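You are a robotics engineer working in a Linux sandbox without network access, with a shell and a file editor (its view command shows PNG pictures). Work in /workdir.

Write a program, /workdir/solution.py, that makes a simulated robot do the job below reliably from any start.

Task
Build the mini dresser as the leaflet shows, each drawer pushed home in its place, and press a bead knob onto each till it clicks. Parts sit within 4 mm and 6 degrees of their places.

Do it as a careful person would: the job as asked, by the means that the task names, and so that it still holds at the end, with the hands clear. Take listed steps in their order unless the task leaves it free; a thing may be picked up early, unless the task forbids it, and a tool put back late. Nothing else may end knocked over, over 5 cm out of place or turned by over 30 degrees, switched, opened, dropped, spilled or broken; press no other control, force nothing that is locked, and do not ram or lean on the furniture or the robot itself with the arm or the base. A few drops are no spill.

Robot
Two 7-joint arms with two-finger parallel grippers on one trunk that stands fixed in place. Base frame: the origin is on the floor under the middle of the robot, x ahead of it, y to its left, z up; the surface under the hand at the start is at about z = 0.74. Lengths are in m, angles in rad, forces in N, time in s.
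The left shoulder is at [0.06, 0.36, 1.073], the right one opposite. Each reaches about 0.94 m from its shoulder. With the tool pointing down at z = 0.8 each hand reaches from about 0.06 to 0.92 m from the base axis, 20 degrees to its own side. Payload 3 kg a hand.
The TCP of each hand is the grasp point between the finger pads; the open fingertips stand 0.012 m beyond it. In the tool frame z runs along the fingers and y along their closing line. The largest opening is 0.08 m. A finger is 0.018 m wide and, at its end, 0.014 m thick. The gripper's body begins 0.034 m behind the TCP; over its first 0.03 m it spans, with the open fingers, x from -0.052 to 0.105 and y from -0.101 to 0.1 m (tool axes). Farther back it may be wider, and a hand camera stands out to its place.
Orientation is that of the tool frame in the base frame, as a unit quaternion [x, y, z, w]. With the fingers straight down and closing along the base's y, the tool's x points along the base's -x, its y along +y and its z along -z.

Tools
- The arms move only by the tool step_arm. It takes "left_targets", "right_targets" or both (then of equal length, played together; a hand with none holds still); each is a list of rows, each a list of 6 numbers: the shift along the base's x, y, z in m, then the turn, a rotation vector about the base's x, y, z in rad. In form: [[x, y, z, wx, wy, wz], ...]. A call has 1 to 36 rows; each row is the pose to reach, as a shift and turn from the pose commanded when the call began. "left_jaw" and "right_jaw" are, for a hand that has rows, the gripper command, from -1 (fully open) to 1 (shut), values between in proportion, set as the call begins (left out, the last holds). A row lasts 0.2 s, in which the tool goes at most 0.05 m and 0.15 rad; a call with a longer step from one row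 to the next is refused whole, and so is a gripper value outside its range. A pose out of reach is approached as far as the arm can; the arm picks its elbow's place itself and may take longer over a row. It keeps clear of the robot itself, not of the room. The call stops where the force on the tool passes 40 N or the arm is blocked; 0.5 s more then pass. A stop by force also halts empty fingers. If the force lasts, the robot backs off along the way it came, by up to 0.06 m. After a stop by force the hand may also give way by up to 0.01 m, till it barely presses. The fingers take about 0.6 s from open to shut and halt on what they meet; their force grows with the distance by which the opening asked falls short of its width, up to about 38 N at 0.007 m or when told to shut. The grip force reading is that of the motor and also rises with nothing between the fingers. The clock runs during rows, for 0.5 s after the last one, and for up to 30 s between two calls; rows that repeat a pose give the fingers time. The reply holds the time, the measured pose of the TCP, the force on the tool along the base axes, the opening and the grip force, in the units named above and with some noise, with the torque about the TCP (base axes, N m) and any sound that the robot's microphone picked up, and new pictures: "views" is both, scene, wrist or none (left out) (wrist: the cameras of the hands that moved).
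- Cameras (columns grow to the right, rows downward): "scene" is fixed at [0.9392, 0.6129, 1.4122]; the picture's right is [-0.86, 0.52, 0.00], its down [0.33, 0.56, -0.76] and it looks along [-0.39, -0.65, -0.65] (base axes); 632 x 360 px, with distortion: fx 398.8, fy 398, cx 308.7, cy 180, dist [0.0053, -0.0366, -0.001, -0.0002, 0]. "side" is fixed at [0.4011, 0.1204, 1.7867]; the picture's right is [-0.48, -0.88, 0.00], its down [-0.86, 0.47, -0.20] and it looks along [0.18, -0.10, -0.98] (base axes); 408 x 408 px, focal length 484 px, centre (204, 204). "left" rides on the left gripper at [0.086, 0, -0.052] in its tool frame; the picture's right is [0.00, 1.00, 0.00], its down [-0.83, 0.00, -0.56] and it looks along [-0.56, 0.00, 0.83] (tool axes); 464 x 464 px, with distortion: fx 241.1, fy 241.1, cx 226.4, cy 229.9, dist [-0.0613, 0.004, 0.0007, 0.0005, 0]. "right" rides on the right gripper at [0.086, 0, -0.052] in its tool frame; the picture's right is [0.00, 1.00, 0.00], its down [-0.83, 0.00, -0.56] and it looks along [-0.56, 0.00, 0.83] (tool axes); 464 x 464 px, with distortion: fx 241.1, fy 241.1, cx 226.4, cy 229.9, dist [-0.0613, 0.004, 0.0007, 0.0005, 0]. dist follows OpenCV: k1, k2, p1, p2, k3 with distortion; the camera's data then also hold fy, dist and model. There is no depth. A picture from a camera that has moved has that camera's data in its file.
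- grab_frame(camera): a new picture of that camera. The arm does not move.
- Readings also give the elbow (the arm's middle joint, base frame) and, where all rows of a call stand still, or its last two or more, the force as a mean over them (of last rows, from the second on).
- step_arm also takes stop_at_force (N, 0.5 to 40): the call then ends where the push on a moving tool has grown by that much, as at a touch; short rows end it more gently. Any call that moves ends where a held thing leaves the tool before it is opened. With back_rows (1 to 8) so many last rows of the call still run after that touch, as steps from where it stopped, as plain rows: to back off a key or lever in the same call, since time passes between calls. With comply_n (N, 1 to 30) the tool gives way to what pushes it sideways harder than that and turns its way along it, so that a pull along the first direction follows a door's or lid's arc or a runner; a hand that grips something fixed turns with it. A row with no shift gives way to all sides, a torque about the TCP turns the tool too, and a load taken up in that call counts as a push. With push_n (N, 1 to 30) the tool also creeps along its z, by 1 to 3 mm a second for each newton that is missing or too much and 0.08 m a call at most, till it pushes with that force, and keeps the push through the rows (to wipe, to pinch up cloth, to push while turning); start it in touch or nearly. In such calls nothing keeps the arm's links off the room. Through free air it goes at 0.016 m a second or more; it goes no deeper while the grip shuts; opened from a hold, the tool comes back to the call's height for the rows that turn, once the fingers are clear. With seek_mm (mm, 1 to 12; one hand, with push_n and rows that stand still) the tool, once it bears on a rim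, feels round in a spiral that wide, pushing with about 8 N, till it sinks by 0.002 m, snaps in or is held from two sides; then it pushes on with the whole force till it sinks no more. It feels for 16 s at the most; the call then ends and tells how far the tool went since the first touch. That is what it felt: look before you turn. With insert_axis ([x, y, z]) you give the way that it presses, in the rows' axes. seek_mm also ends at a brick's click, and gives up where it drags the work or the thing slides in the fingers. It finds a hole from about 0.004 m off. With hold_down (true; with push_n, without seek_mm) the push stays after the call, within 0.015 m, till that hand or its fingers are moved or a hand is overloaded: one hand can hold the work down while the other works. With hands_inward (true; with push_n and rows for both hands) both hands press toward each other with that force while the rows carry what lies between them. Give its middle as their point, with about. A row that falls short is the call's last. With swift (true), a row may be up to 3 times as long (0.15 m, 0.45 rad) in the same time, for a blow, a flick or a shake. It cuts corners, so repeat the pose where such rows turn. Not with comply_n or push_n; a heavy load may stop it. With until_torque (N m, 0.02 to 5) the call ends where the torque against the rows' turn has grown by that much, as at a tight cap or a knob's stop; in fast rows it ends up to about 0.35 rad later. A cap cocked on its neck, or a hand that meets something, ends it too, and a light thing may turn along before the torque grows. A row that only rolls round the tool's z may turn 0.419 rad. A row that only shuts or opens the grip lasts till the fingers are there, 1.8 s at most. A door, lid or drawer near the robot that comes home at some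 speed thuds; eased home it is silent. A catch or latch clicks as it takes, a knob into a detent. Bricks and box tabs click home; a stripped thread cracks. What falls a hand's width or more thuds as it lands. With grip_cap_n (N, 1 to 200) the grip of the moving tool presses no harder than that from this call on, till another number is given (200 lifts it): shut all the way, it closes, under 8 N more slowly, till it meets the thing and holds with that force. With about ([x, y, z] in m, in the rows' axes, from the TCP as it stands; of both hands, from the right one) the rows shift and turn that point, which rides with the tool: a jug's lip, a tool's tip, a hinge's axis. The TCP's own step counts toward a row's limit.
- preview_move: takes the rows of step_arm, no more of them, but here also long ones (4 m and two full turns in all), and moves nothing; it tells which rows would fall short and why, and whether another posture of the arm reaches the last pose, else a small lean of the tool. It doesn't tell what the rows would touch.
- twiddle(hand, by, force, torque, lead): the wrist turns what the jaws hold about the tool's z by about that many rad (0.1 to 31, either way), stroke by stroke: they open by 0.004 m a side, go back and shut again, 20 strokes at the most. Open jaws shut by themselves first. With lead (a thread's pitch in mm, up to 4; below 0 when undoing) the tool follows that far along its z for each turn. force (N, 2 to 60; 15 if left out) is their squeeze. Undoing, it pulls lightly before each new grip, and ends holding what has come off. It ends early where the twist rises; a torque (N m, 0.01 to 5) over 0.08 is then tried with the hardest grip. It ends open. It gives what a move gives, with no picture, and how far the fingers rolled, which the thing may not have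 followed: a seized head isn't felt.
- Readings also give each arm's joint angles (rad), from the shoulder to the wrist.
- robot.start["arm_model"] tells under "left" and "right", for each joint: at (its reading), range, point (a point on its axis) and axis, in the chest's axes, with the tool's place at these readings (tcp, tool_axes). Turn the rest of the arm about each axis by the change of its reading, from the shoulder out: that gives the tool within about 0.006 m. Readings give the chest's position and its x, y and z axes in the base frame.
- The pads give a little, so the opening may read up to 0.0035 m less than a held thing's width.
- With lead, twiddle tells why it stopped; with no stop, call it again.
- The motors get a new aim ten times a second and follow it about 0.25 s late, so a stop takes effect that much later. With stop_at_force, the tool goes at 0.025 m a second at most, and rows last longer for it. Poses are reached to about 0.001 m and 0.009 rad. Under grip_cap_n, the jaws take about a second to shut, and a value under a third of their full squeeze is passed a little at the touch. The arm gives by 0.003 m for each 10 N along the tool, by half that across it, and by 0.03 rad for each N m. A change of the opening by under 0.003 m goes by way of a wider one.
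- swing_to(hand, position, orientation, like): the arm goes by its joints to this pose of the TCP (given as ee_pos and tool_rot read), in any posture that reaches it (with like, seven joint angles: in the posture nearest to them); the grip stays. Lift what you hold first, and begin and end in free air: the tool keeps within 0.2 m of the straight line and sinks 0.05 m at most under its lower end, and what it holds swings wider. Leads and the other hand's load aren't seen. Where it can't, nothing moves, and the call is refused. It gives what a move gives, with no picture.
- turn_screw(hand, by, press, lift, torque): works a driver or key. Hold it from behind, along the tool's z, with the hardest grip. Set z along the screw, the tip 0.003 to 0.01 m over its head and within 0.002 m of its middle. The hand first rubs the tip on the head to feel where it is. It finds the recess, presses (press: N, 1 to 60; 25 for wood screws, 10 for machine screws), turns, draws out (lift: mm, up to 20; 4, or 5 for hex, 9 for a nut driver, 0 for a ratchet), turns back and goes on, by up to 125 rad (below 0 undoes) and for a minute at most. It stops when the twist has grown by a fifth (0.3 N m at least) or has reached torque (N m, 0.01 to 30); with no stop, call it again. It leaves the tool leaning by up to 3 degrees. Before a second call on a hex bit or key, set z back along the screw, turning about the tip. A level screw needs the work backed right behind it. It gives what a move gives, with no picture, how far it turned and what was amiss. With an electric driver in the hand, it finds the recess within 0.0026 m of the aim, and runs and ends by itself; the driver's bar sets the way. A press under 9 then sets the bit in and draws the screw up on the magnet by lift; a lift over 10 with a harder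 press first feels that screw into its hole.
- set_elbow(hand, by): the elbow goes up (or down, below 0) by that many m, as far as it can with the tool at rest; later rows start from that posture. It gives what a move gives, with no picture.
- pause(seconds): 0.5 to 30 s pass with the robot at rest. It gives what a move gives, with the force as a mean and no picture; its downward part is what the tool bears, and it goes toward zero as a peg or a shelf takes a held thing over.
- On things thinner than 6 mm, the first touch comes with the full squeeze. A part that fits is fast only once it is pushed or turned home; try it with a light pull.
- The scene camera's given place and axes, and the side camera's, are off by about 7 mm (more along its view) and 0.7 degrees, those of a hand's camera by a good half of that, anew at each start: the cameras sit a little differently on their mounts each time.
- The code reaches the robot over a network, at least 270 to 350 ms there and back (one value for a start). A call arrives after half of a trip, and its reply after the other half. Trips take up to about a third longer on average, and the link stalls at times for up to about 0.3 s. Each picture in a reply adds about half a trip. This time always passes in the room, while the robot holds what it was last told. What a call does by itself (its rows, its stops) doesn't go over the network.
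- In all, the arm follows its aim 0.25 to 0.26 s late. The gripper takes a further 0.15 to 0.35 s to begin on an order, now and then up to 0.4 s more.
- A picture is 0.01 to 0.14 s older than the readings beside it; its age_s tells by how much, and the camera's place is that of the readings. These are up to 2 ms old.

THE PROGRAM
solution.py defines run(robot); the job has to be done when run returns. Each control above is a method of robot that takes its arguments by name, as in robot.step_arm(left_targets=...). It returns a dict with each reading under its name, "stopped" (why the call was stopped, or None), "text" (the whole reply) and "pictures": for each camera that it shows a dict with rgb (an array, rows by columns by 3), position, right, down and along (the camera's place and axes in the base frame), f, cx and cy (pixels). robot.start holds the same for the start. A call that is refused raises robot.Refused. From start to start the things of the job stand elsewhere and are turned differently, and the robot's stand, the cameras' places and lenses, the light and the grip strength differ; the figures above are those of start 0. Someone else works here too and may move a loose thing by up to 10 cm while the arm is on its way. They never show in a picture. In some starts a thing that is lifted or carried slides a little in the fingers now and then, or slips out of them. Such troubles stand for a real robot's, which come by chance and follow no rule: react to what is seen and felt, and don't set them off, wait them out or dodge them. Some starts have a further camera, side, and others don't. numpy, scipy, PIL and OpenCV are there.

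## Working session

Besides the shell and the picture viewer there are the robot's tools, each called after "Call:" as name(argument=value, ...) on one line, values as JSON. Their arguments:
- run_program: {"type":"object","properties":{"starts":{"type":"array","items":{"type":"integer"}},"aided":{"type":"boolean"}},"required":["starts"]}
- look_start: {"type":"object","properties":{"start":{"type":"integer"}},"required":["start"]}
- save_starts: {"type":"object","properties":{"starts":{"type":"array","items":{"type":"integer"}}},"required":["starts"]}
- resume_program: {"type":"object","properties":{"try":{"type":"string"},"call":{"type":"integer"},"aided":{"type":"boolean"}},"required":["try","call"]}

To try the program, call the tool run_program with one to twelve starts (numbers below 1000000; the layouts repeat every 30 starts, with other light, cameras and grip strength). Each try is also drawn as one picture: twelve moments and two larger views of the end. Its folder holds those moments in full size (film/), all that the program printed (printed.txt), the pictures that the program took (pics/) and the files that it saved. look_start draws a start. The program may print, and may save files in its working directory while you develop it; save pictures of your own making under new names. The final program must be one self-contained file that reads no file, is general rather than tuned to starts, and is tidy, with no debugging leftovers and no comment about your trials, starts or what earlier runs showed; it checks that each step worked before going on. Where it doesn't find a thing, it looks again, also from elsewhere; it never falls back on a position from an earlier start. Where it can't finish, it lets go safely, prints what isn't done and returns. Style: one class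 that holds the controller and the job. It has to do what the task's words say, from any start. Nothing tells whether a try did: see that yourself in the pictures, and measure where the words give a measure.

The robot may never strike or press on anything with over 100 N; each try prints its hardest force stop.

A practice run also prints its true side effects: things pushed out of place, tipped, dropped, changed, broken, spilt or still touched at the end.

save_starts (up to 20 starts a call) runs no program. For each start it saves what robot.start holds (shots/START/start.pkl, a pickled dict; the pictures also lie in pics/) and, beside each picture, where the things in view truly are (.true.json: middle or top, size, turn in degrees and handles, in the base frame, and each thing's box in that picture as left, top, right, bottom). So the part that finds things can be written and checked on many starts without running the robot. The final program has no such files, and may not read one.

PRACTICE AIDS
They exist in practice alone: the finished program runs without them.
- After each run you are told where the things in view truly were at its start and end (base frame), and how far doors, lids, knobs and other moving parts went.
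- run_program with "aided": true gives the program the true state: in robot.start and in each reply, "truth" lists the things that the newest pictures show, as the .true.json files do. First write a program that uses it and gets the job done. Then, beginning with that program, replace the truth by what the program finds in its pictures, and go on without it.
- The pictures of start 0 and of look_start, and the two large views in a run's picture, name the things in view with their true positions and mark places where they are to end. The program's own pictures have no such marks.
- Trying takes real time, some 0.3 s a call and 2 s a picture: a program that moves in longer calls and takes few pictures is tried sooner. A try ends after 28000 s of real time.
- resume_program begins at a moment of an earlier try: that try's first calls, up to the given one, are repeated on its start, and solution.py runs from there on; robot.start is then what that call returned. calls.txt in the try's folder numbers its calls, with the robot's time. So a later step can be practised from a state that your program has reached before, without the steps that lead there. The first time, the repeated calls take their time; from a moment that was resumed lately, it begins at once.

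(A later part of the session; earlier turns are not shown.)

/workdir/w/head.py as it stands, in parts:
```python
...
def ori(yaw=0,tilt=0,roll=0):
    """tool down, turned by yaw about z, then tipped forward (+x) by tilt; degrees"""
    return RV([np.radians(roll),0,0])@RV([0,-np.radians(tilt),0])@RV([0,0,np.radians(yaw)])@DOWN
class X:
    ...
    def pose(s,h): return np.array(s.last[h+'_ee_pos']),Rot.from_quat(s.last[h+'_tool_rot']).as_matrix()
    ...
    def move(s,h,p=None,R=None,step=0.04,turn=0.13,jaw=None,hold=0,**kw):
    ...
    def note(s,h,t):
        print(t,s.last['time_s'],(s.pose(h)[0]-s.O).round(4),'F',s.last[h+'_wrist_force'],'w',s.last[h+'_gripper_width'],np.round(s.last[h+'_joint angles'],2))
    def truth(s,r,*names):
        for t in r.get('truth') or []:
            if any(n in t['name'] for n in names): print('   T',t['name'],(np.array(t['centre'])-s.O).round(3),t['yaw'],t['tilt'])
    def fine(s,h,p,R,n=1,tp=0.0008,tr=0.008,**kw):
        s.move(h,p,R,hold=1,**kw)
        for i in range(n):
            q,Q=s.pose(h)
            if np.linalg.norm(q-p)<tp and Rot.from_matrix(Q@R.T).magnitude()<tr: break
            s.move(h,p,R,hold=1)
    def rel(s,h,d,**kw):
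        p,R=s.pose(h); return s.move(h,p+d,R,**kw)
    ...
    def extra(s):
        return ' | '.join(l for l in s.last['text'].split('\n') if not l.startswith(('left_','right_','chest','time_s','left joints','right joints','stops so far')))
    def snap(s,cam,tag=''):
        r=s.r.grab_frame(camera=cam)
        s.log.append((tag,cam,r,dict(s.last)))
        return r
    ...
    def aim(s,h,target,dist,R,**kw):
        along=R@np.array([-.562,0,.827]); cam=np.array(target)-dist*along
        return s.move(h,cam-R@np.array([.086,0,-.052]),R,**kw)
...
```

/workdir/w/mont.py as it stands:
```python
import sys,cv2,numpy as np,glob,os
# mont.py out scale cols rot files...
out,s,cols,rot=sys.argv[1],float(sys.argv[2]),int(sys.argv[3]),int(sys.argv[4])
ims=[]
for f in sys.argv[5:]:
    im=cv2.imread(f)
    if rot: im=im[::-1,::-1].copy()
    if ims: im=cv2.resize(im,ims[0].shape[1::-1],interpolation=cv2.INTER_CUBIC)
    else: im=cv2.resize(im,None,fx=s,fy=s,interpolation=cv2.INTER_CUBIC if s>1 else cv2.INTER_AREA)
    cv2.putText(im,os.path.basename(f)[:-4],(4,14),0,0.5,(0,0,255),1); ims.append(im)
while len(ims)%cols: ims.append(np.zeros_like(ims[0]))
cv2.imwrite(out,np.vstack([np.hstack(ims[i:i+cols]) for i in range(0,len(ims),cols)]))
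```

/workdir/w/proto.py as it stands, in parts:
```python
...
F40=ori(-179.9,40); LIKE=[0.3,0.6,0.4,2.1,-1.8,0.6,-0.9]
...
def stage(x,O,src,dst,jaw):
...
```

View /workdir/w/a.png

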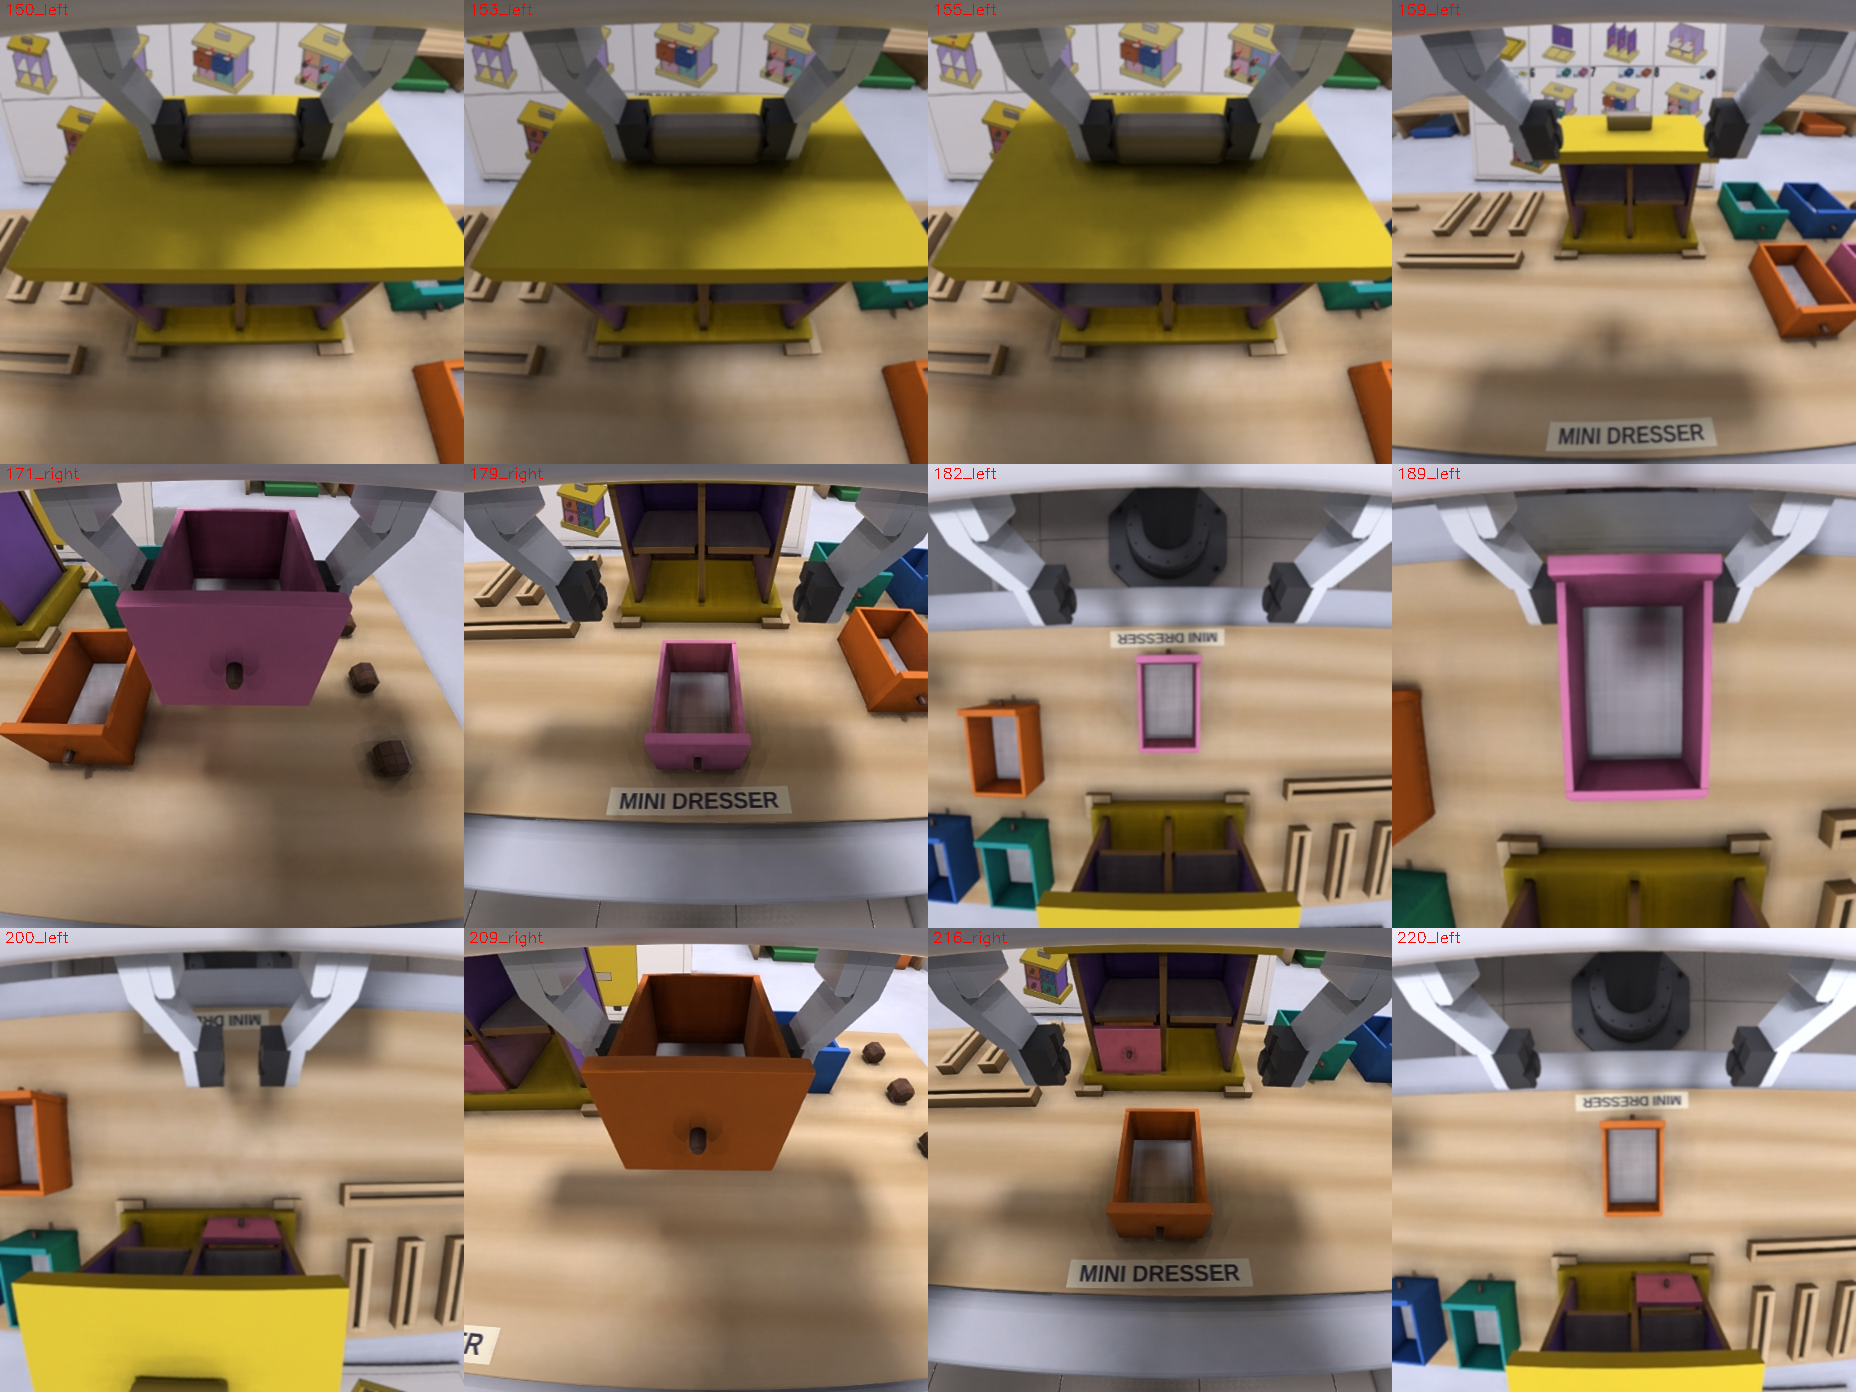

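```bash
cd /workdir; grep -v 'step_arm$\|grab_frame$' runs/008_start0/calls.txt | cut -c1-250; tail -2 runs/008_start0/calls.txt; grep -n "40 N\|hardest" runs/008_start0/printed.txt | cut -c1-300; cp w/proto.py w/proto2.py; python - <<'EOF'
s=open('w/proto.py').read()
s=s[:s.index('def go(')]
s+='''
def home(x,O,y,z):
    x.move(L,O+[-0.09,y,z+0.0245],F40,jaw=0.6)
    x.fine(L,O+[-0.0665,y,z+0.0245],F40); x.note(L,'at')
    x.move(L,jaw=1,hold=3); x.note(L,'peg')
    x.move(L,jaw=0.8,hold=3)
    x.move(L,O+[-0.055,y,z+0.0245],F40,step=0.002,stop_at_force=4); x.note(L,'home')
    x.move(L,O+[-0.13,y,0.87],F40); x.truth(x.snap(L,'post'),'drawer','plinth','top')
def bead(x,O,sx,y,z,dy,seek):
    S=O+[-0.16,0,0]
    x.move(L,O+[-0.15,0.2,0.92],F40)
    stage(x,O,O+[sx+0.002,-0.335,0.7615],S+[0.002,0,0.7615],0)
    g=S+[-0.007,0,0.7645]
    x.move(L,g+[-0.03,0,0.08],F40,jaw=0); x.truth(x.snap(L,'look'),'bead')
    x.move(L,g+[0,0,0.02],F40); x.fine(L,g,F40); x.move(L,jaw=1,hold=4); x.note(L,'grip')
    h=z+0.0215+0.008
    x.move(L,np.r_[g[:2],h],F40); x.truth(x.snap(L,'held'),'bead')
    x.move(L,O+[-0.085,y+dy,h],F40)
    x.fine(L,O+[-0.072,y+dy,h],F40)
    x.aim(Rr,O+[-0.06,y,h-0.008],0.2,ori(70,0,30),hold=1); x.truth(x.snap(Rr,'obs'),'bead')
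    x.move(L,O+[-0.055,y+dy,h],F40,step=0.001,stop_at_force=6); x.note(L,'touch'); x.truth(x.snap(Rr,'obs'),'bead','drawer')
    if seek:
        x.last=x.r.step_arm(left_targets=[[0]*6]*3,push_n=15,seek_mm=3,insert_axis=[1,0,0]); print(x.extra())
    else:
        x.rel(L,0.012*EX,step=0.001,stop_at_force=20)
    x.note(L,'press'); x.truth(x.snap(Rr,'obs'),'bead','drawer','top','wide','plinth')
    x.move(L,jaw=0.2,hold=3); x.move(L,O+[-0.12,y,h+0.01],F40); x.truth(x.snap(Rr,'obs'),'bead')
    x.move(Rr,O+[-0.15,-0.3,0.95],ori(0))
def go(x,O):
    x.move(L,O+[-0.13,0.03,0.87],F40)
    home(x,O,0.03025,0.766); home(x,O,0.03025,0.815)
    bead(x,O,-0.153,0.03025,0.766,0,False)
    bead(x,O,-0.093,0.03025,0.815,0.002,True)
'''
open('w/proto.py','w').write(s)
EOF
cat w/head.py w/proto.py > solution.py
```

```text
131 213.7 s swing_to
199 320.6 s grab_frame
200 322.7 s step_arm
```

Call:
resume_program(try="008_start0", call=200, aided=true)

```text
start 0: the program ran to its end; ended at 466 s after 89 calls; force stops 2, the hardest at 40 N; side effects: none; picture: runs/009_start0/film.png
truly, at the start (base frame, m): side panel middle [0.71, 0.232, 0.805], turned 0.0 degrees; middle panel middle [0.71, 0.185, 0.805], turned 0.0 degrees; side panel middle [0.71, 0.138, 0.805], turned -180.0 degrees; wide panel middle [0.62, 0.185, 0.805], turned -90.0 degrees; card shelf middle [0.7, 0.33, 0.759], turned -90.0 degrees; card shelf middle [0.575, 0.33, 0.759], turned -90.0 degrees; dresser top middle [0.51, -0.033, 0.761], turned -176.0 degrees; card drawer middle [0.568, -0.25, 0.769], turned -90.0 degrees; card drawer middle [0.693, -0.16, 0.769], turned -90.0 degrees; card drawer middle [0.568, -0.16, 0.769], turned -90.0 degrees; card drawer middle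 [0.693, -0.25, 0.769], turned -90.0 degrees; bead knob middle [0.712, -0.34, 0.756], turned -90.0 degrees; bead knob middle [0.652, -0.34, 0.756], turned -90.0 degrees; bead knob middle [0.592, -0.34, 0.756], turned -90.0 degrees; bead knob middle [0.532, -0.34, 0.756], turned -90.0 degrees; mini dresser board middle [0.615, -0.005, 0.75], turned -90.0 degrees
truly, at the end (base frame, m): side panel middle [0.69, 0.064, 0.814], turned -1.0 degrees; middle panel middle [0.689, 0.005, 0.814], turned -1.0 degrees; side panel middle [0.689, -0.052, 0.813], turned 179.0 degrees; wide panel middle [0.735, 0.006, 0.81], turned -91.0 degrees; card shelf middle [0.692, 0.036, 0.817], turned -90.0 degrees; card shelf middle [0.691, -0.025, 0.817], turned -91.0 degrees; dresser top middle [0.699, 0.005, 0.876], turned -91.0 degrees; card drawer middle [0.686, 0.038, 0.792], turned -90.0 degrees; card drawer middle [0.699, -0.15, 0.769], turned -90.0 degrees; card drawer middle [0.69, 0.037, 0.841], turned -91.0 degrees; card drawer middle [0.699, -0.24, 0.769], turned -90.0 degrees; bead knob middle [0.718, -0.33, 0.756], turned -90.0 degrees; bead knob middle [0.658, -0.33, 0.756], turned -90.0 degrees; bead knob middle [0.625, 0.05, 0.756], turned 58.0 degrees; bead knob middle [0.603, 0.022, 0.756], turned -92.0 degrees; mini dresser board middle [0.62, 0.005, 0.75], turned -90.0 degrees
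61  0.65  0.04  2.04 -0.06  0.46  0.69]
   T bead knob [ 0.033 -0.325  0.756] -90.0 90
   T bead knob [-0.028 -0.325  0.756] -90.0 90
   T bead knob [-0.153  0.001  0.756] -91.0 90
   T bead knob [-0.082  0.027  0.756] -92.0 90
grip 438.4 [-1.660e-01 -1.000e-04  7.648e-01] F [0.2, -0.6, -0.4] w 0.0157 [ 0.5   0.64  0.2   2.09 -1.91  0.54 -0.72]
   T bead knob [ 0.033 -0.325  0.756] -90.0 90
   T bead knob [-0.028 -0.325  0.756] -90.0 90
   T bead knob [-0.152  0.     0.839] -89.0 90
   T bead knob [-0.082  0.027  0.756] -92.0 90
   T bead knob [ 0.033 -0.325  0.756] -90.0 90
   T bead knob [-0.028 -0.325  0.756] -90.0 90
   T bead knob [-0.058  0.032  0.837] -89.0 90
   T bead knob [-0.082  0.027  0.756] -92.0 90
  l 451.4 [-0.0675  0.031   0.8448] [-12.5  -1.3   0.3] [ 0.1 -0.2 -0.2] F [-0.9, 0.0, -0.6] w 0.0156 stopped in row 9 (left hand): TOUCH (hand on the other arm)
touch 451.4 [-0.0675  0.031   0.8448] F [-0.9, 0.0, -0.6] w 0.0156 [ 0.38  0.56  0.14  1.98 -1.7   0.38 -1.08]
   T card drawer [-0.001  0.042  0.787] -90.0 90
   T card drawer [ 0.014 -0.145  0.769] -90.0 90
   T card drawer [-0.006  0.043  0.836] -89.0 90
   T card drawer [ 0.014 -0.235  0.769] -90.0 90
   T bead knob [ 0.033 -0.325  0.756] -90.0 90
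   T bead knob [-0.028 -0.325  0.756] -90.0 90
   T bead knob [-0.054  0.031  0.837] -89.0 91
   T bead knob [-0.082  0.027  0.756] -92.0 90
the left tool went since the first touch: [0.0156, -0.0042, 0.0058] | stopped in row 3 (left hand): it sank and bears again, or is held from two sides; the commanded pose is now the measured one
press 458.6 [-0.0501  0.0264  0.8507] F [-2.7, -0.3, 0.2] w 0.0156 [ 0.39  0.58  0.13  1.93 -1.98  0.38 -0.92]
   T wide panel [0.056 0.011 0.809] -90.0 9
   T dresser top [0.024 0.011 0.878] -90.0 8
   T card drawer [0.003 0.042 0.794] -90.0 83
   T card drawer [ 0.014 -0.145  0.769] -90.0 90
   T card drawer [0.013 0.041 0.844] -90.0 81
   T card drawer [ 0.014 -0.235  0.769] -90.0 90
   T bead knob [ 0.033 -0.325  0.756] -90.0 90
   T bead knob [-0.027 -0.325  0.756] -90.0 90
   T bead knob [-0.036  0.025  0.845] -88.0 97
   T bead knob [-0.082  0.027  0.756] -92.0 90
   T grooved plinth [0.006 0.011 0.763] -90.0 7
  l 461.3 [-0.0507  0.0255  0.8516] [-0.6 -0.9  0.9] [-0.  -0.1  0. ] F [-4.4, -1.9, 2.1] w 0.0322 heard: thud
   T bead knob [ 0.033 -0.325  0.756] -90.0 90
   T bead knob [-0.027 -0.325  0.756] -90.0 90
   T bead knob [-0.06   0.055  0.756] 58.0 180
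   T bead knob [-0.082  0.027  0.756] -92.0 90
```

```bash
cd /workdir; cut -c1-260 runs/009_start0/printed.txt | head -60 | grep -v 'T .*-0\.[123][0-9][0-9] *0.7[56][69]' ; python w/mont.py w/a.png 1.0 4 1 $(ls runs/009_start0/pics/*_left.png runs/009_start0/pics/*_right.png | grep -v /000 | sort | tail -18 | head -12)
```

```text
at 325.4 [-0.0664  0.0302  0.7909] F [0.1, 0.6, -1.0] w 0.0156 [ 0.41  0.69  0.12  1.91 -1.83  0.39 -0.94]
peg 327.5 [-0.0664  0.0301  0.791 ] F [-0.3, 0.1, 0.5] w 0.0032 [ 0.41  0.68  0.12  1.91 -1.83  0.39 -0.94]
  l 332.0 [-0.0584  0.0305  0.7902] [-3.4  0.3 -0.3] [-0.1  0.  -0. ] F [-1.0, -0.2, -0.6] w 0.0083 stopped in row 6 (left hand): TOUCH
home 332.0 [-0.0584  0.0305  0.7902] F [-1.0, -0.2, -0.6] w 0.0083 [ 0.4   0.7   0.12  1.89 -1.81  0.38 -0.97]
   T dresser top [-0.001 -0.001  0.875] -91.0 4
   T card drawer [-0.005  0.031  0.787] -90.0 90
   T card drawer [-0.012  0.029  0.836] -91.0 90
at 338.0 [-0.067   0.0294  0.8398] F [0.5, 0.0, 0.0] w 0.0163 [ 0.4   0.57  0.12  1.97 -1.71  0.37 -1.06]
peg 340.1 [-0.0671  0.0295  0.8397] F [0.0, -0.4, -0.8] w 0.003 [ 0.4   0.57  0.12  1.97 -1.71  0.37 -1.06]
  l 343.9 [-0.0626  0.03    0.8406] [-7.6 -0.2  1.1] [-0.3 -0.2 -0.4] F [-0.8, 0.5, -0.1] w 0.0083 stopped in row 4 (left hand): TOUCH
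home 343.9 [-0.0626  0.03    0.8406] F [-0.8, 0.5, -0.1] w 0.0083 [ 0.4   0.58  0.12  1.96 -1.7   0.37 -1.08]
   T dresser top [-0.001  0.     0.875] -91.0 4
   T card drawer [-0.005  0.031  0.787] -90.0 90
   T card drawer [-0.011  0.029  0.836] -91.0 90
  r 352.4 [-0.1522 -0.3364  0.7605] [-1.2 -1.4 -1. ] [0.2 0.  0. ] F [-0.6, 0.1, 0.7] w 0.0398 stopped in row 3 (right hand): the force on the tool passed its limit at 40 N (the readings are from after the stop)
grip 356.0 [-0.1508 -0.3343  0.7614] F [0.3, -0.7, -0.3] w 0.0161 [ 0.09  0.46 -0.04  2.44  0.05  0.25  0.01]
  r 364.9 [-1.577e-01  1.000e-04  7.610e-01] [ 0.2 -0.1  4.6] [0. 0. 0.] F [0.0, -1.5, -0.1] w 0.0161 stopped in row 4 (right hand): TOUCH
down 364.9 [-1.577e-01  1.000e-04  7.610e-01] F [0.0, -1.5, -0.1] w 0.0161 [ 0.59  0.65  0.06  2.04 -0.09  0.46  0.72]
   T bead knob [-0.16   0.     0.756] -90.0 90
grip 380.5 [-0.167   0.      0.7644] F [0.0, 0.4, -0.3] w 0.016 [ 0.5   0.63  0.2   2.09 -1.9   0.55 -0.72]
   T bead knob [-0.16   0.     0.787] -91.0 89
   T bead knob [-0.065  0.031  0.787] -90.0 90
  l 391.1 [-0.0669  0.0288  0.7956] [-11.9  -1.4   0.1] [-0.3 -0.7 -0.4] F [-1.6, 1.0, 1.3] w 0.016 stopped in row 8 (left hand): TOUCH (hand on the other arm)
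touch 391.1 [-0.0669  0.0288  0.7956] F [-1.6, 1.0, 1.3] w 0.016 [ 0.4   0.68  0.13  1.92 -1.85  0.39 -0.93]
   T card drawer [-0.001  0.044  0.788] -90.0 90
   T card drawer [-0.006  0.049  0.839] -90.0 89
   T bead knob [-0.06   0.028  0.788] -91.0 90
press 395.1 [-0.0594  0.0265  0.7963] F [-12.1, -0.8, 2.1] w 0.016 [ 0.4   0.69  0.13  1.89 -1.89  0.38 -0.92]
   T wide panel [0.05  0.016 0.815] -90.0 7
   T dresser top [0.007 0.02  0.892] -88.0 14
   T card drawer [-0.001  0.044  0.788] -90.0 90
   T card drawer [-0.005  0.048  0.839] -90.0 89
   T bead knob [-0.052  0.026  0.788] -93.0 91
  l 398.1 [-0.061   0.0263  0.7967] [-1.6 -0.2  0.4] [-0.2 -0.7 -0.9] F [-1.2, 1.0, -0.6] w 0.0316 left hand out of reach, approached as far as the arm can: row 1 (row 1: the arm can't take that pose from this posture; short by 0.0 m and 0.052 rad)
```

View /workdir/w/a.png

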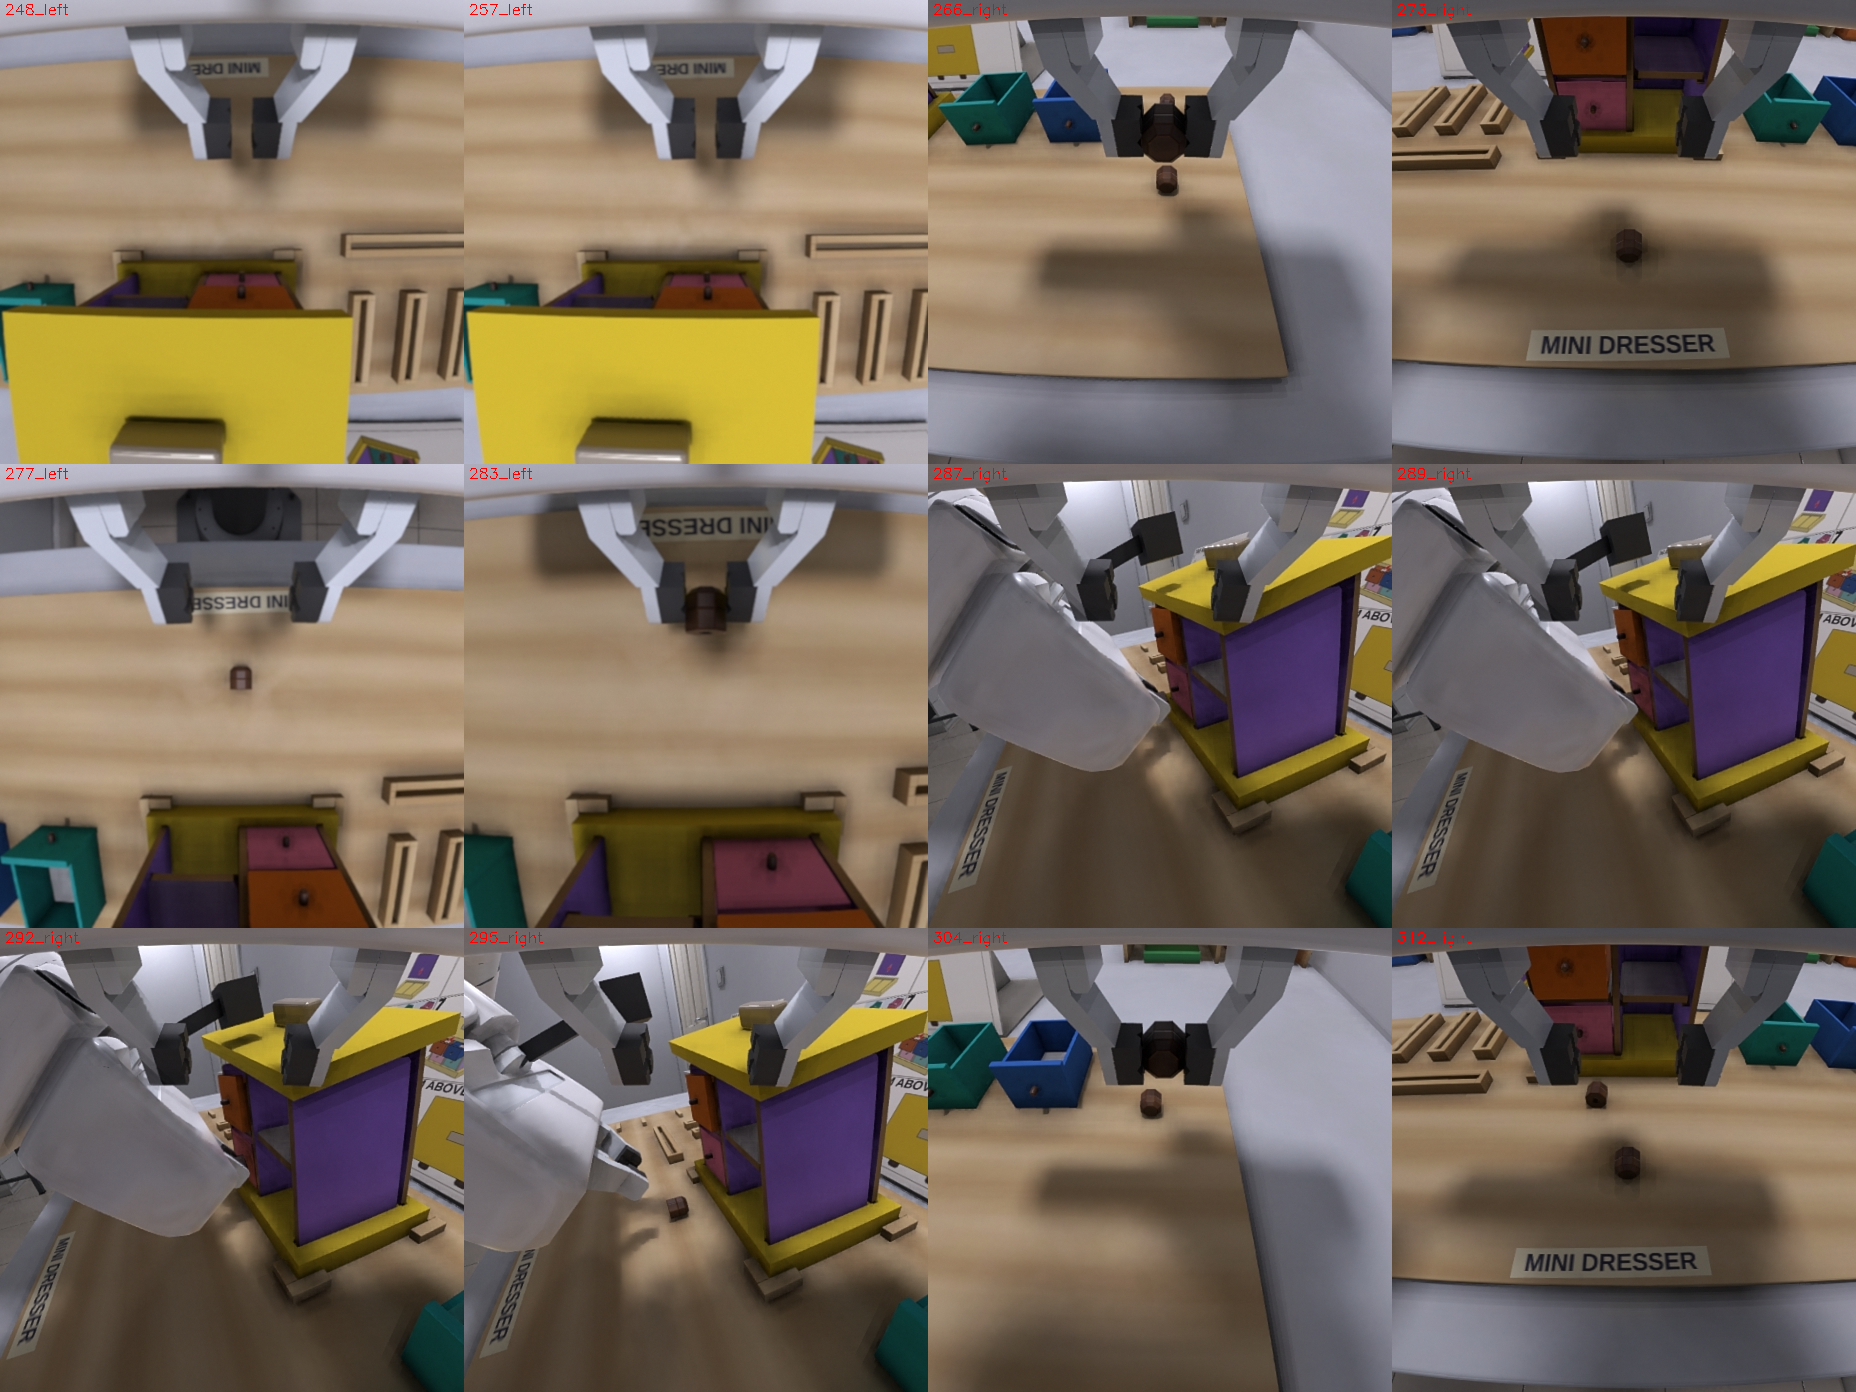

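```bash
cd /workdir; cp w/proto.py w/proto3.py; python - <<'EOF'
s=open('w/proto.py').read()
s=s[:s.index('def home(')]
s+='''
def st(x,*n):
    r=x.r.grab_frame(camera='scene'); out=[]
    for t in r['truth']:
        c=np.array(t['centre'])-x.O
        if any(k in t['name'] for k in n) and abs(c[1])<0.1: out.append('%s %s %d/%d'%(t['name'].split()[-1][:3],(c*1e3).round().astype(int),t['yaw'],t['tilt']))
    print('     ',' | '.join(out))
def creep(x,h,d,n,fmax,show=None):
    for i in range(n):
        x.last=x.r.step_arm(**{h+'_targets':[[*map(float,d),0,0,0]]*4})
        F=x.last[h+'_wrist_force']; e=x.extra()
        print('   ',((x.pose(h)[0]-x.O)*1e3).round(1),F,e[:100])
        if show and i%2: st(x,*show)
        if abs(F[0])>fmax or 'click' in e: break
def home(x,O,y,z):
    x.move(L,O+[-0.09,y,z+0.0245],F40,jaw=0.6)
    x.fine(L,O+[-0.0665,y,z+0.0245],F40); x.note(L,'at')
    x.move(L,jaw=1,hold=3); x.note(L,'peg')
    x.move(L,jaw=0.8,hold=3); st(x,'drawer','top','wide')
    creep(x,L,[0.001,0,0],7,2.5,('drawer','top','wide'))
    x.move(L,O+[-0.13,y,0.87],F40); x.truth(x.snap(L,'post'),'top'); st(x,'drawer','top','wide','shelf')
def bead(x,O,sx,y,z,dy):
    S=O+[-0.16,0,0]
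    x.move(L,O+[-0.15,0.2,0.92],F40)
    stage(x,O,O+[sx+0.002,-0.335,0.7625],S+[0.002,0,0.7625],0)
    g=S+[-0.007,0,0.7645]
    x.move(L,g+[-0.03,0,0.08],F40,jaw=0)
    x.move(L,g+[0,0,0.02],F40); x.fine(L,g,F40); x.move(L,jaw=1,hold=4); x.note(L,'grip')
    h=z+0.021+0.008
    x.move(L,np.r_[g[:2],h],F40)
    x.move(L,O+[-0.085,y+dy,h],F40)
    x.fine(L,O+[-0.070,y+dy,h],F40); x.note(L,'pre')
    creep(x,L,[0.001,0,0],16,14,('drawer','top','wide','bead','plinth'))
    st(x,'drawer','top','wide','bead','plinth')
    x.move(L,jaw=0.3,hold=3); x.move(L,O+[-0.12,y,h+0.01],F40); x.snap(L,'post'); st(x,'drawer','top','wide','bead','plinth')
def go(x,O):
    x.move(L,O+[-0.13,0.03,0.87],F40)
    home(x,O,0.0305,0.815); home(x,O,0.0305,0.766)
    bead(x,O,-0.153,0.03025,0.766,0)
'''
open('w/proto.py','w').write(s)
EOF
cat w/head.py w/proto.py > solution.py
```

```text
(no output)
```

Call:
resume_program(try="008_start0", call=200, aided=true)

```text
start 0: the program ran to its end; ended at 449 s after 93 calls; force stops 0; side effects: none; picture: runs/010_start0/film.png
truly, at the start (base frame, m): side panel middle [0.71, 0.232, 0.805], turned 0.0 degrees; middle panel middle [0.71, 0.185, 0.805], turned 0.0 degrees; side panel middle [0.71, 0.138, 0.805], turned -180.0 degrees; wide panel middle [0.62, 0.185, 0.805], turned -90.0 degrees; card shelf middle [0.7, 0.33, 0.759], turned -90.0 degrees; card shelf middle [0.575, 0.33, 0.759], turned -90.0 degrees; dresser top middle [0.51, -0.033, 0.761], turned -176.0 degrees; card drawer middle [0.568, -0.25, 0.769], turned -90.0 degrees; card drawer middle [0.693, -0.16, 0.769], turned -90.0 degrees; card drawer middle [0.568, -0.16, 0.769], turned -90.0 degrees; card drawer middle [0.693, -0.25, 0.769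], turned -90.0 degrees; bead knob middle [0.712, -0.34, 0.756], turned -90.0 degrees; bead knob middle [0.652, -0.34, 0.756], turned -90.0 degrees; bead knob middle [0.592, -0.34, 0.756], turned -90.0 degrees; bead knob middle [0.532, -0.34, 0.756], turned -90.0 degrees; mini dresser board middle [0.615, -0.005, 0.75], turned -90.0 degrees
truly, at the end (base frame, m): side panel middle [0.681, 0.052, 0.809], turned 0.0 degrees; middle panel middle [0.681, -0.006, 0.809], turned 0.0 degrees; side panel middle [0.681, -0.063, 0.809], turned 180.0 degrees; wide panel middle [0.729, -0.004, 0.809], turned -90.0 degrees; card shelf middle [0.685, -0.036, 0.812], turned -89.0 degrees; dresser top middle [0.684, -0.006, 0.875], turned -90.0 degrees; card drawer middle [0.68, 0.025, 0.787], turned -90.0 degrees; card drawer middle [0.694, -0.16, 0.769], turned -90.0 degrees; card drawer middle [0.679, 0.024, 0.836], turned -90.0 degrees; card drawer middle [0.694, -0.25, 0.769], turned -90.0 degrees; bead knob middle [0.712, -0.34, 0.756], turned -90.0 degrees; bead knob middle [0.652, -0.34, 0.756], turned -90.0 degrees; bead knob middle [0.592, -0.34, 0.756], turned -90.0 degrees; bead knob middle [0.633, 0.024, 0.787], turned -90.0 degrees; mini dresser board middle [0.615, -0.005, 0.75], turned -90.0 degrees; grooved plinth middle [0.686, -0.005, 0.757], turned -90.0 degrees
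-01] [ 0.3 -0.1  4. ] [ 0.1 -0.  -0.1] F [-0.7, -0.1, 0.7] w 0.0165 stopped in row 5 (right hand): TOUCH
down 391.8 [-1.566e-01 -5.000e-04  7.623e-01] F [-0.7, -0.1, 0.7] w 0.0165 [ 0.57  0.64  0.07  2.04 -0.09  0.46  0.71]
grip 406.4 [-0.1667  0.      0.7648] F [0.0, 0.7, -0.9] w 0.0162 [ 0.5   0.63  0.2   2.09 -1.9   0.53 -0.73]
pre 411.5 [-0.0701  0.0302  0.7954] F [0.4, -0.1, 0.0] w 0.0162 [ 0.4   0.67  0.14  1.93 -1.82  0.39 -0.96]
    [-70.1  30.2 795.3] [-0.1, 0.2, -0.5] 
    [-69.4  30.  795. ] [-0.1, -0.1, 0.5] 
      pan [ 44   1 809] -90/2 | top [ -1  -2 879] -90/5 | dra [ -6  30 787] -89/90 | dra [ -6  30 836] -90/90 | kno [-62  30 787] -90/90
    [-67.9  30.7 795. ] [0.0, 0.4, -1.3] 
    [-67.   30.  795.1] [0.8, 0.6, 0.1] 
      pan [ 44   1 809] -90/2 | top [ -1  -2 879] -90/5 | dra [ -6  30 787] -89/90 | dra [ -6  30 836] -90/90 | kno [-60  30 787] -90/90
    [-67.   29.9 795.1] [0.8, 0.2, -0.7] 
    [-65.7  30.4 795.1] [0.1, -0.2, -1.2] 
      pan [ 44   1 809] -90/2 | top [ -1  -2 879] -90/5 | dra [ -6  30 787] -89/90 | dra [ -6  30 836] -90/90 | kno [-58  30 787] -90/90
    [-64.8  30.  794.9] [-0.2, -0.6, -0.1] 
    [-63.4  30.2 795. ] [0.3, 0.5, -0.7] 
      pan [ 44   1 809] -90/2 | top [ -1  -2 879] -90/5 | dra [ -6  30 787] -89/90 | dra [ -6  30 836] -90/90 | kno [-56  30 787] -90/90
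    [-62.8  29.8 795.3] [0.0, 0.8, -0.6] 
    [-61.5  30.3 795. ] [-0.3, 0.2, -0.1] 
      pan [ 44   1 809] -90/2 | top [ -1  -2 879] -90/5 | dra [ -6  30 787] -89/90 | dra [ -6  30 836] -90/90 | kno [-54  30 787] -90/90
    [-60.5  30.4 795.1] [-1.9, 0.7, -1.0] 
    [-59.5  30.4 795.2] [-3.2, 1.2, 2.6] heard: snap
      pan [ 44   1 809] -90/2 | top [  0  -1 877] -90/5 | dra [ -5  30 787] -90/90 | dra [ -6  30 836] -90/90 | kno [-52  30 787] -90/90
    [-59.4  30.3 795.2] [-4.5, 0.5, 2.9] 
    [-59.3  30.  795.4] [-5.8, 1.3, 1.2] 
      pan [ 44   1 809] -90/2 | top [  0  -1 876] -90/4 | dra [ -5  30 787] -90/90 | dra [ -5  30 836] -90/89 | kno [-52  30 787] -90/90
    [-59.   29.5 795.6] [-9.0, 1.2, 0.8] 
    [-58.9  29.5 795.8] [-9.3, 1.5, 1.0] 
      pan [ 45   1 809] -90/3 | top [  1  -1 876] -90/4 | dra [ -5  29 787] -90/90 | dra [ -5  29 837] -90/89 | kno [-51  29 787] -90/90
      pan [ 45   0 809] -90/3 | top [  1  -1 876] -90/4 | dra [ -5  29 787] -90/90 | dra [ -5  29 837] -90/89 | kno [-51  29 787] -90/90
      pan [ 44   1 809] -90/2 | top [ -1  -1 875] -90/4 | dra [ -5  30 787] -90/90 | dra [ -6  29 836] -90/90 | kno [-52  29 787] -90/90
```

```bash
cd /workdir; cut -c1-200 runs/010_start0/printed.txt | head -36; ls runs/010_start0/pics | tail -8;  python w/mont.py w/a.png 1.5 3 0 $(ls runs/010_start0/pics/*_scene.png | tail -1) ; python w/mont.py w/b.png 1.4 3 1 $(ls runs/010_start0/pics/*_left.png | tail -1) $(ls runs/010_start0/pics/*_right.png | tail -1) $(ls runs/010_start0/pics/*_left.png | tail -4| head -1)
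```

```text
at 326.8 [-0.0662  0.0295  0.8399] F [0.2, -0.2, -0.2] w 0.0156 [ 0.4   0.57  0.13  1.97 -1.69  0.38 -1.08]
peg 328.8 [-0.0656  0.0305  0.8399] F [-0.7, 0.2, 0.0] w 0.0035 [ 0.4   0.57  0.13  1.97 -1.69  0.38 -1.08]
      pan [ 44   1 809] -90/2 | top [ -1  -2 879] -90/5 | dra [-12  29 787] -90/90 | dra [-12  29 836] -91/90
    [-64.9  29.8 839.8] [-1.2, 0.8, -0.9] 
    [-64.4  30.7 839.9] [-0.7, -0.4, 0.1] 
      pan [ 44   1 809] -90/2 | top [ -1  -2 879] -90/5 | dra [-12  29 787] -90/90 | dra [-11  30 836] -91/90
    [-62.8  31.  840.1] [0.4, 1.6, 0.2] 
    [-61.9  30.4 839.9] [-0.3, 0.5, 0.0] 
      pan [ 44   1 809] -90/2 | top [ -1  -2 879] -90/5 | dra [-12  29 787] -90/90 | dra [ -9  30 836] -90/90
    [-60.4  29.5 839.3] [0.3, -0.6, -0.2] 
    [-60.   30.4 839.1] [0.5, -0.5, 0.1] 
      pan [ 44   1 809] -90/2 | top [ -1  -2 879] -90/5 | dra [-12  29 787] -90/90 | dra [ -7  30 836] -90/90
    [-58.8  31.  839.4] [0.2, 0.3, -0.5] 
   T dresser top [-0.001 -0.002  0.879] -90.0 5
      pan [ 44   1 809] -90/2 | she [  0 -31 812] -89/0 | top [ -1  -2 879] -90/5 | dra [-12  29 787] -90/90 | dra [ -6  30 836] -90/90
at 351.4 [-0.0659  0.0308  0.7897] F [-0.3, -0.9, 0.6] w 0.0161 [ 0.41  0.69  0.12  1.91 -1.82  0.38 -0.96]
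peg 353.5 [-0.0658  0.0307  0.7898] F [-0.7, 0.8, -0.1] w 0.0035 [ 0.41  0.69  0.12  1.91 -1.82  0.38 -0.95]
      pan [ 44   1 809] -90/2 | top [ -1  -2 879] -90/5 | dra [-12  30 787] -91/90 | dra [ -6  30 836] -90/90
    [-65.   30.2 789.9] [-0.2, -0.6, -0.1] 
    [-64.6  30.9 790. ] [0.2, -1.0, -0.2] 
      pan [ 44   1 809] -90/2 | top [ -1  -2 879] -90/5 | dra [-11  30 787] -91/90 | dra [ -6  30 836] -90/90
    [-63.1  30.1 788.8] [1.5, 0.5, 0.0] 
    [-62.4  29.4 789. ] [-0.4, 0.0, -0.3] 
      pan [ 44   1 809] -90/2 | top [ -1  -2 879] -90/5 | dra [ -9  30 787] -90/90 | dra [ -6  30 836] -90/90
    [-61.   29.9 788.7] [-0.2, 0.6, 0.1] 
    [-60.   29.4 789.1] [0.2, 0.7, -0.2] 
      pan [ 44   1 809] -90/2 | top [ -1  -2 879] -90/5 | dra [ -7  30 787] -90/90 | dra [ -6  30 836] -90/90
    [-58.7  29.6 789.1] [-0.4, 0.2, 0.5] 
   T dresser top [-0.001 -0.002  0.879] -90.0 5
      pan [ 44   1 809] -90/2 | she [  0 -31 812] -89/0 | top [ -1  -2 879] -90/5 | dra [ -6  30 787] -89/90 | dra [ -6  30 836] -90/90
grip 381.6 [-0.1506 -0.3351  0.7624] F [0.9, 0.6, 0.3] w 0.0165 [ 0.08  0.45 -0.03  2.44  0.06  0.25 -0.01]
  r 391.8 [-1.566e-01 -5.000e-04  7.623e-01] [ 0.3 -0.1  4. ] [ 0.1 -0.  -0.1] F [-0.7, -0.1, 0.7] w 0.0165 stopped in row 5 (right hand): TOUCH
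down 391.8 [-1.566e-01 -5.000e-04  7.623e-01] F [-0.7, -0.1, 0.7] w 0.0165 [ 0.57  0.64  0.07  2.04 -0.09  0.46  0.71]
grip 406.4 [-0.1667  0.      0.7648] F [0.0, 0.7, -0.9] w 0.0162 [ 0.5   0.63  0.2   2.09 -1.9   0.53 -0.73]
pre 411.5 [-0.0701  0.0302  0.7954] F [0.4, -0.1, 0.0] w 0.0162 [ 0.4   0.67  0.14  1.93 -1.82  0.39 -0.96]
    [-70.1  30.2 795.3] [-0.1, 0.2, -0.5] 
331_scene.json
331_scene.png
332_scene.json
332_scene.png
335_left.json
335_left.png
336_scene.json
336_scene.png
```

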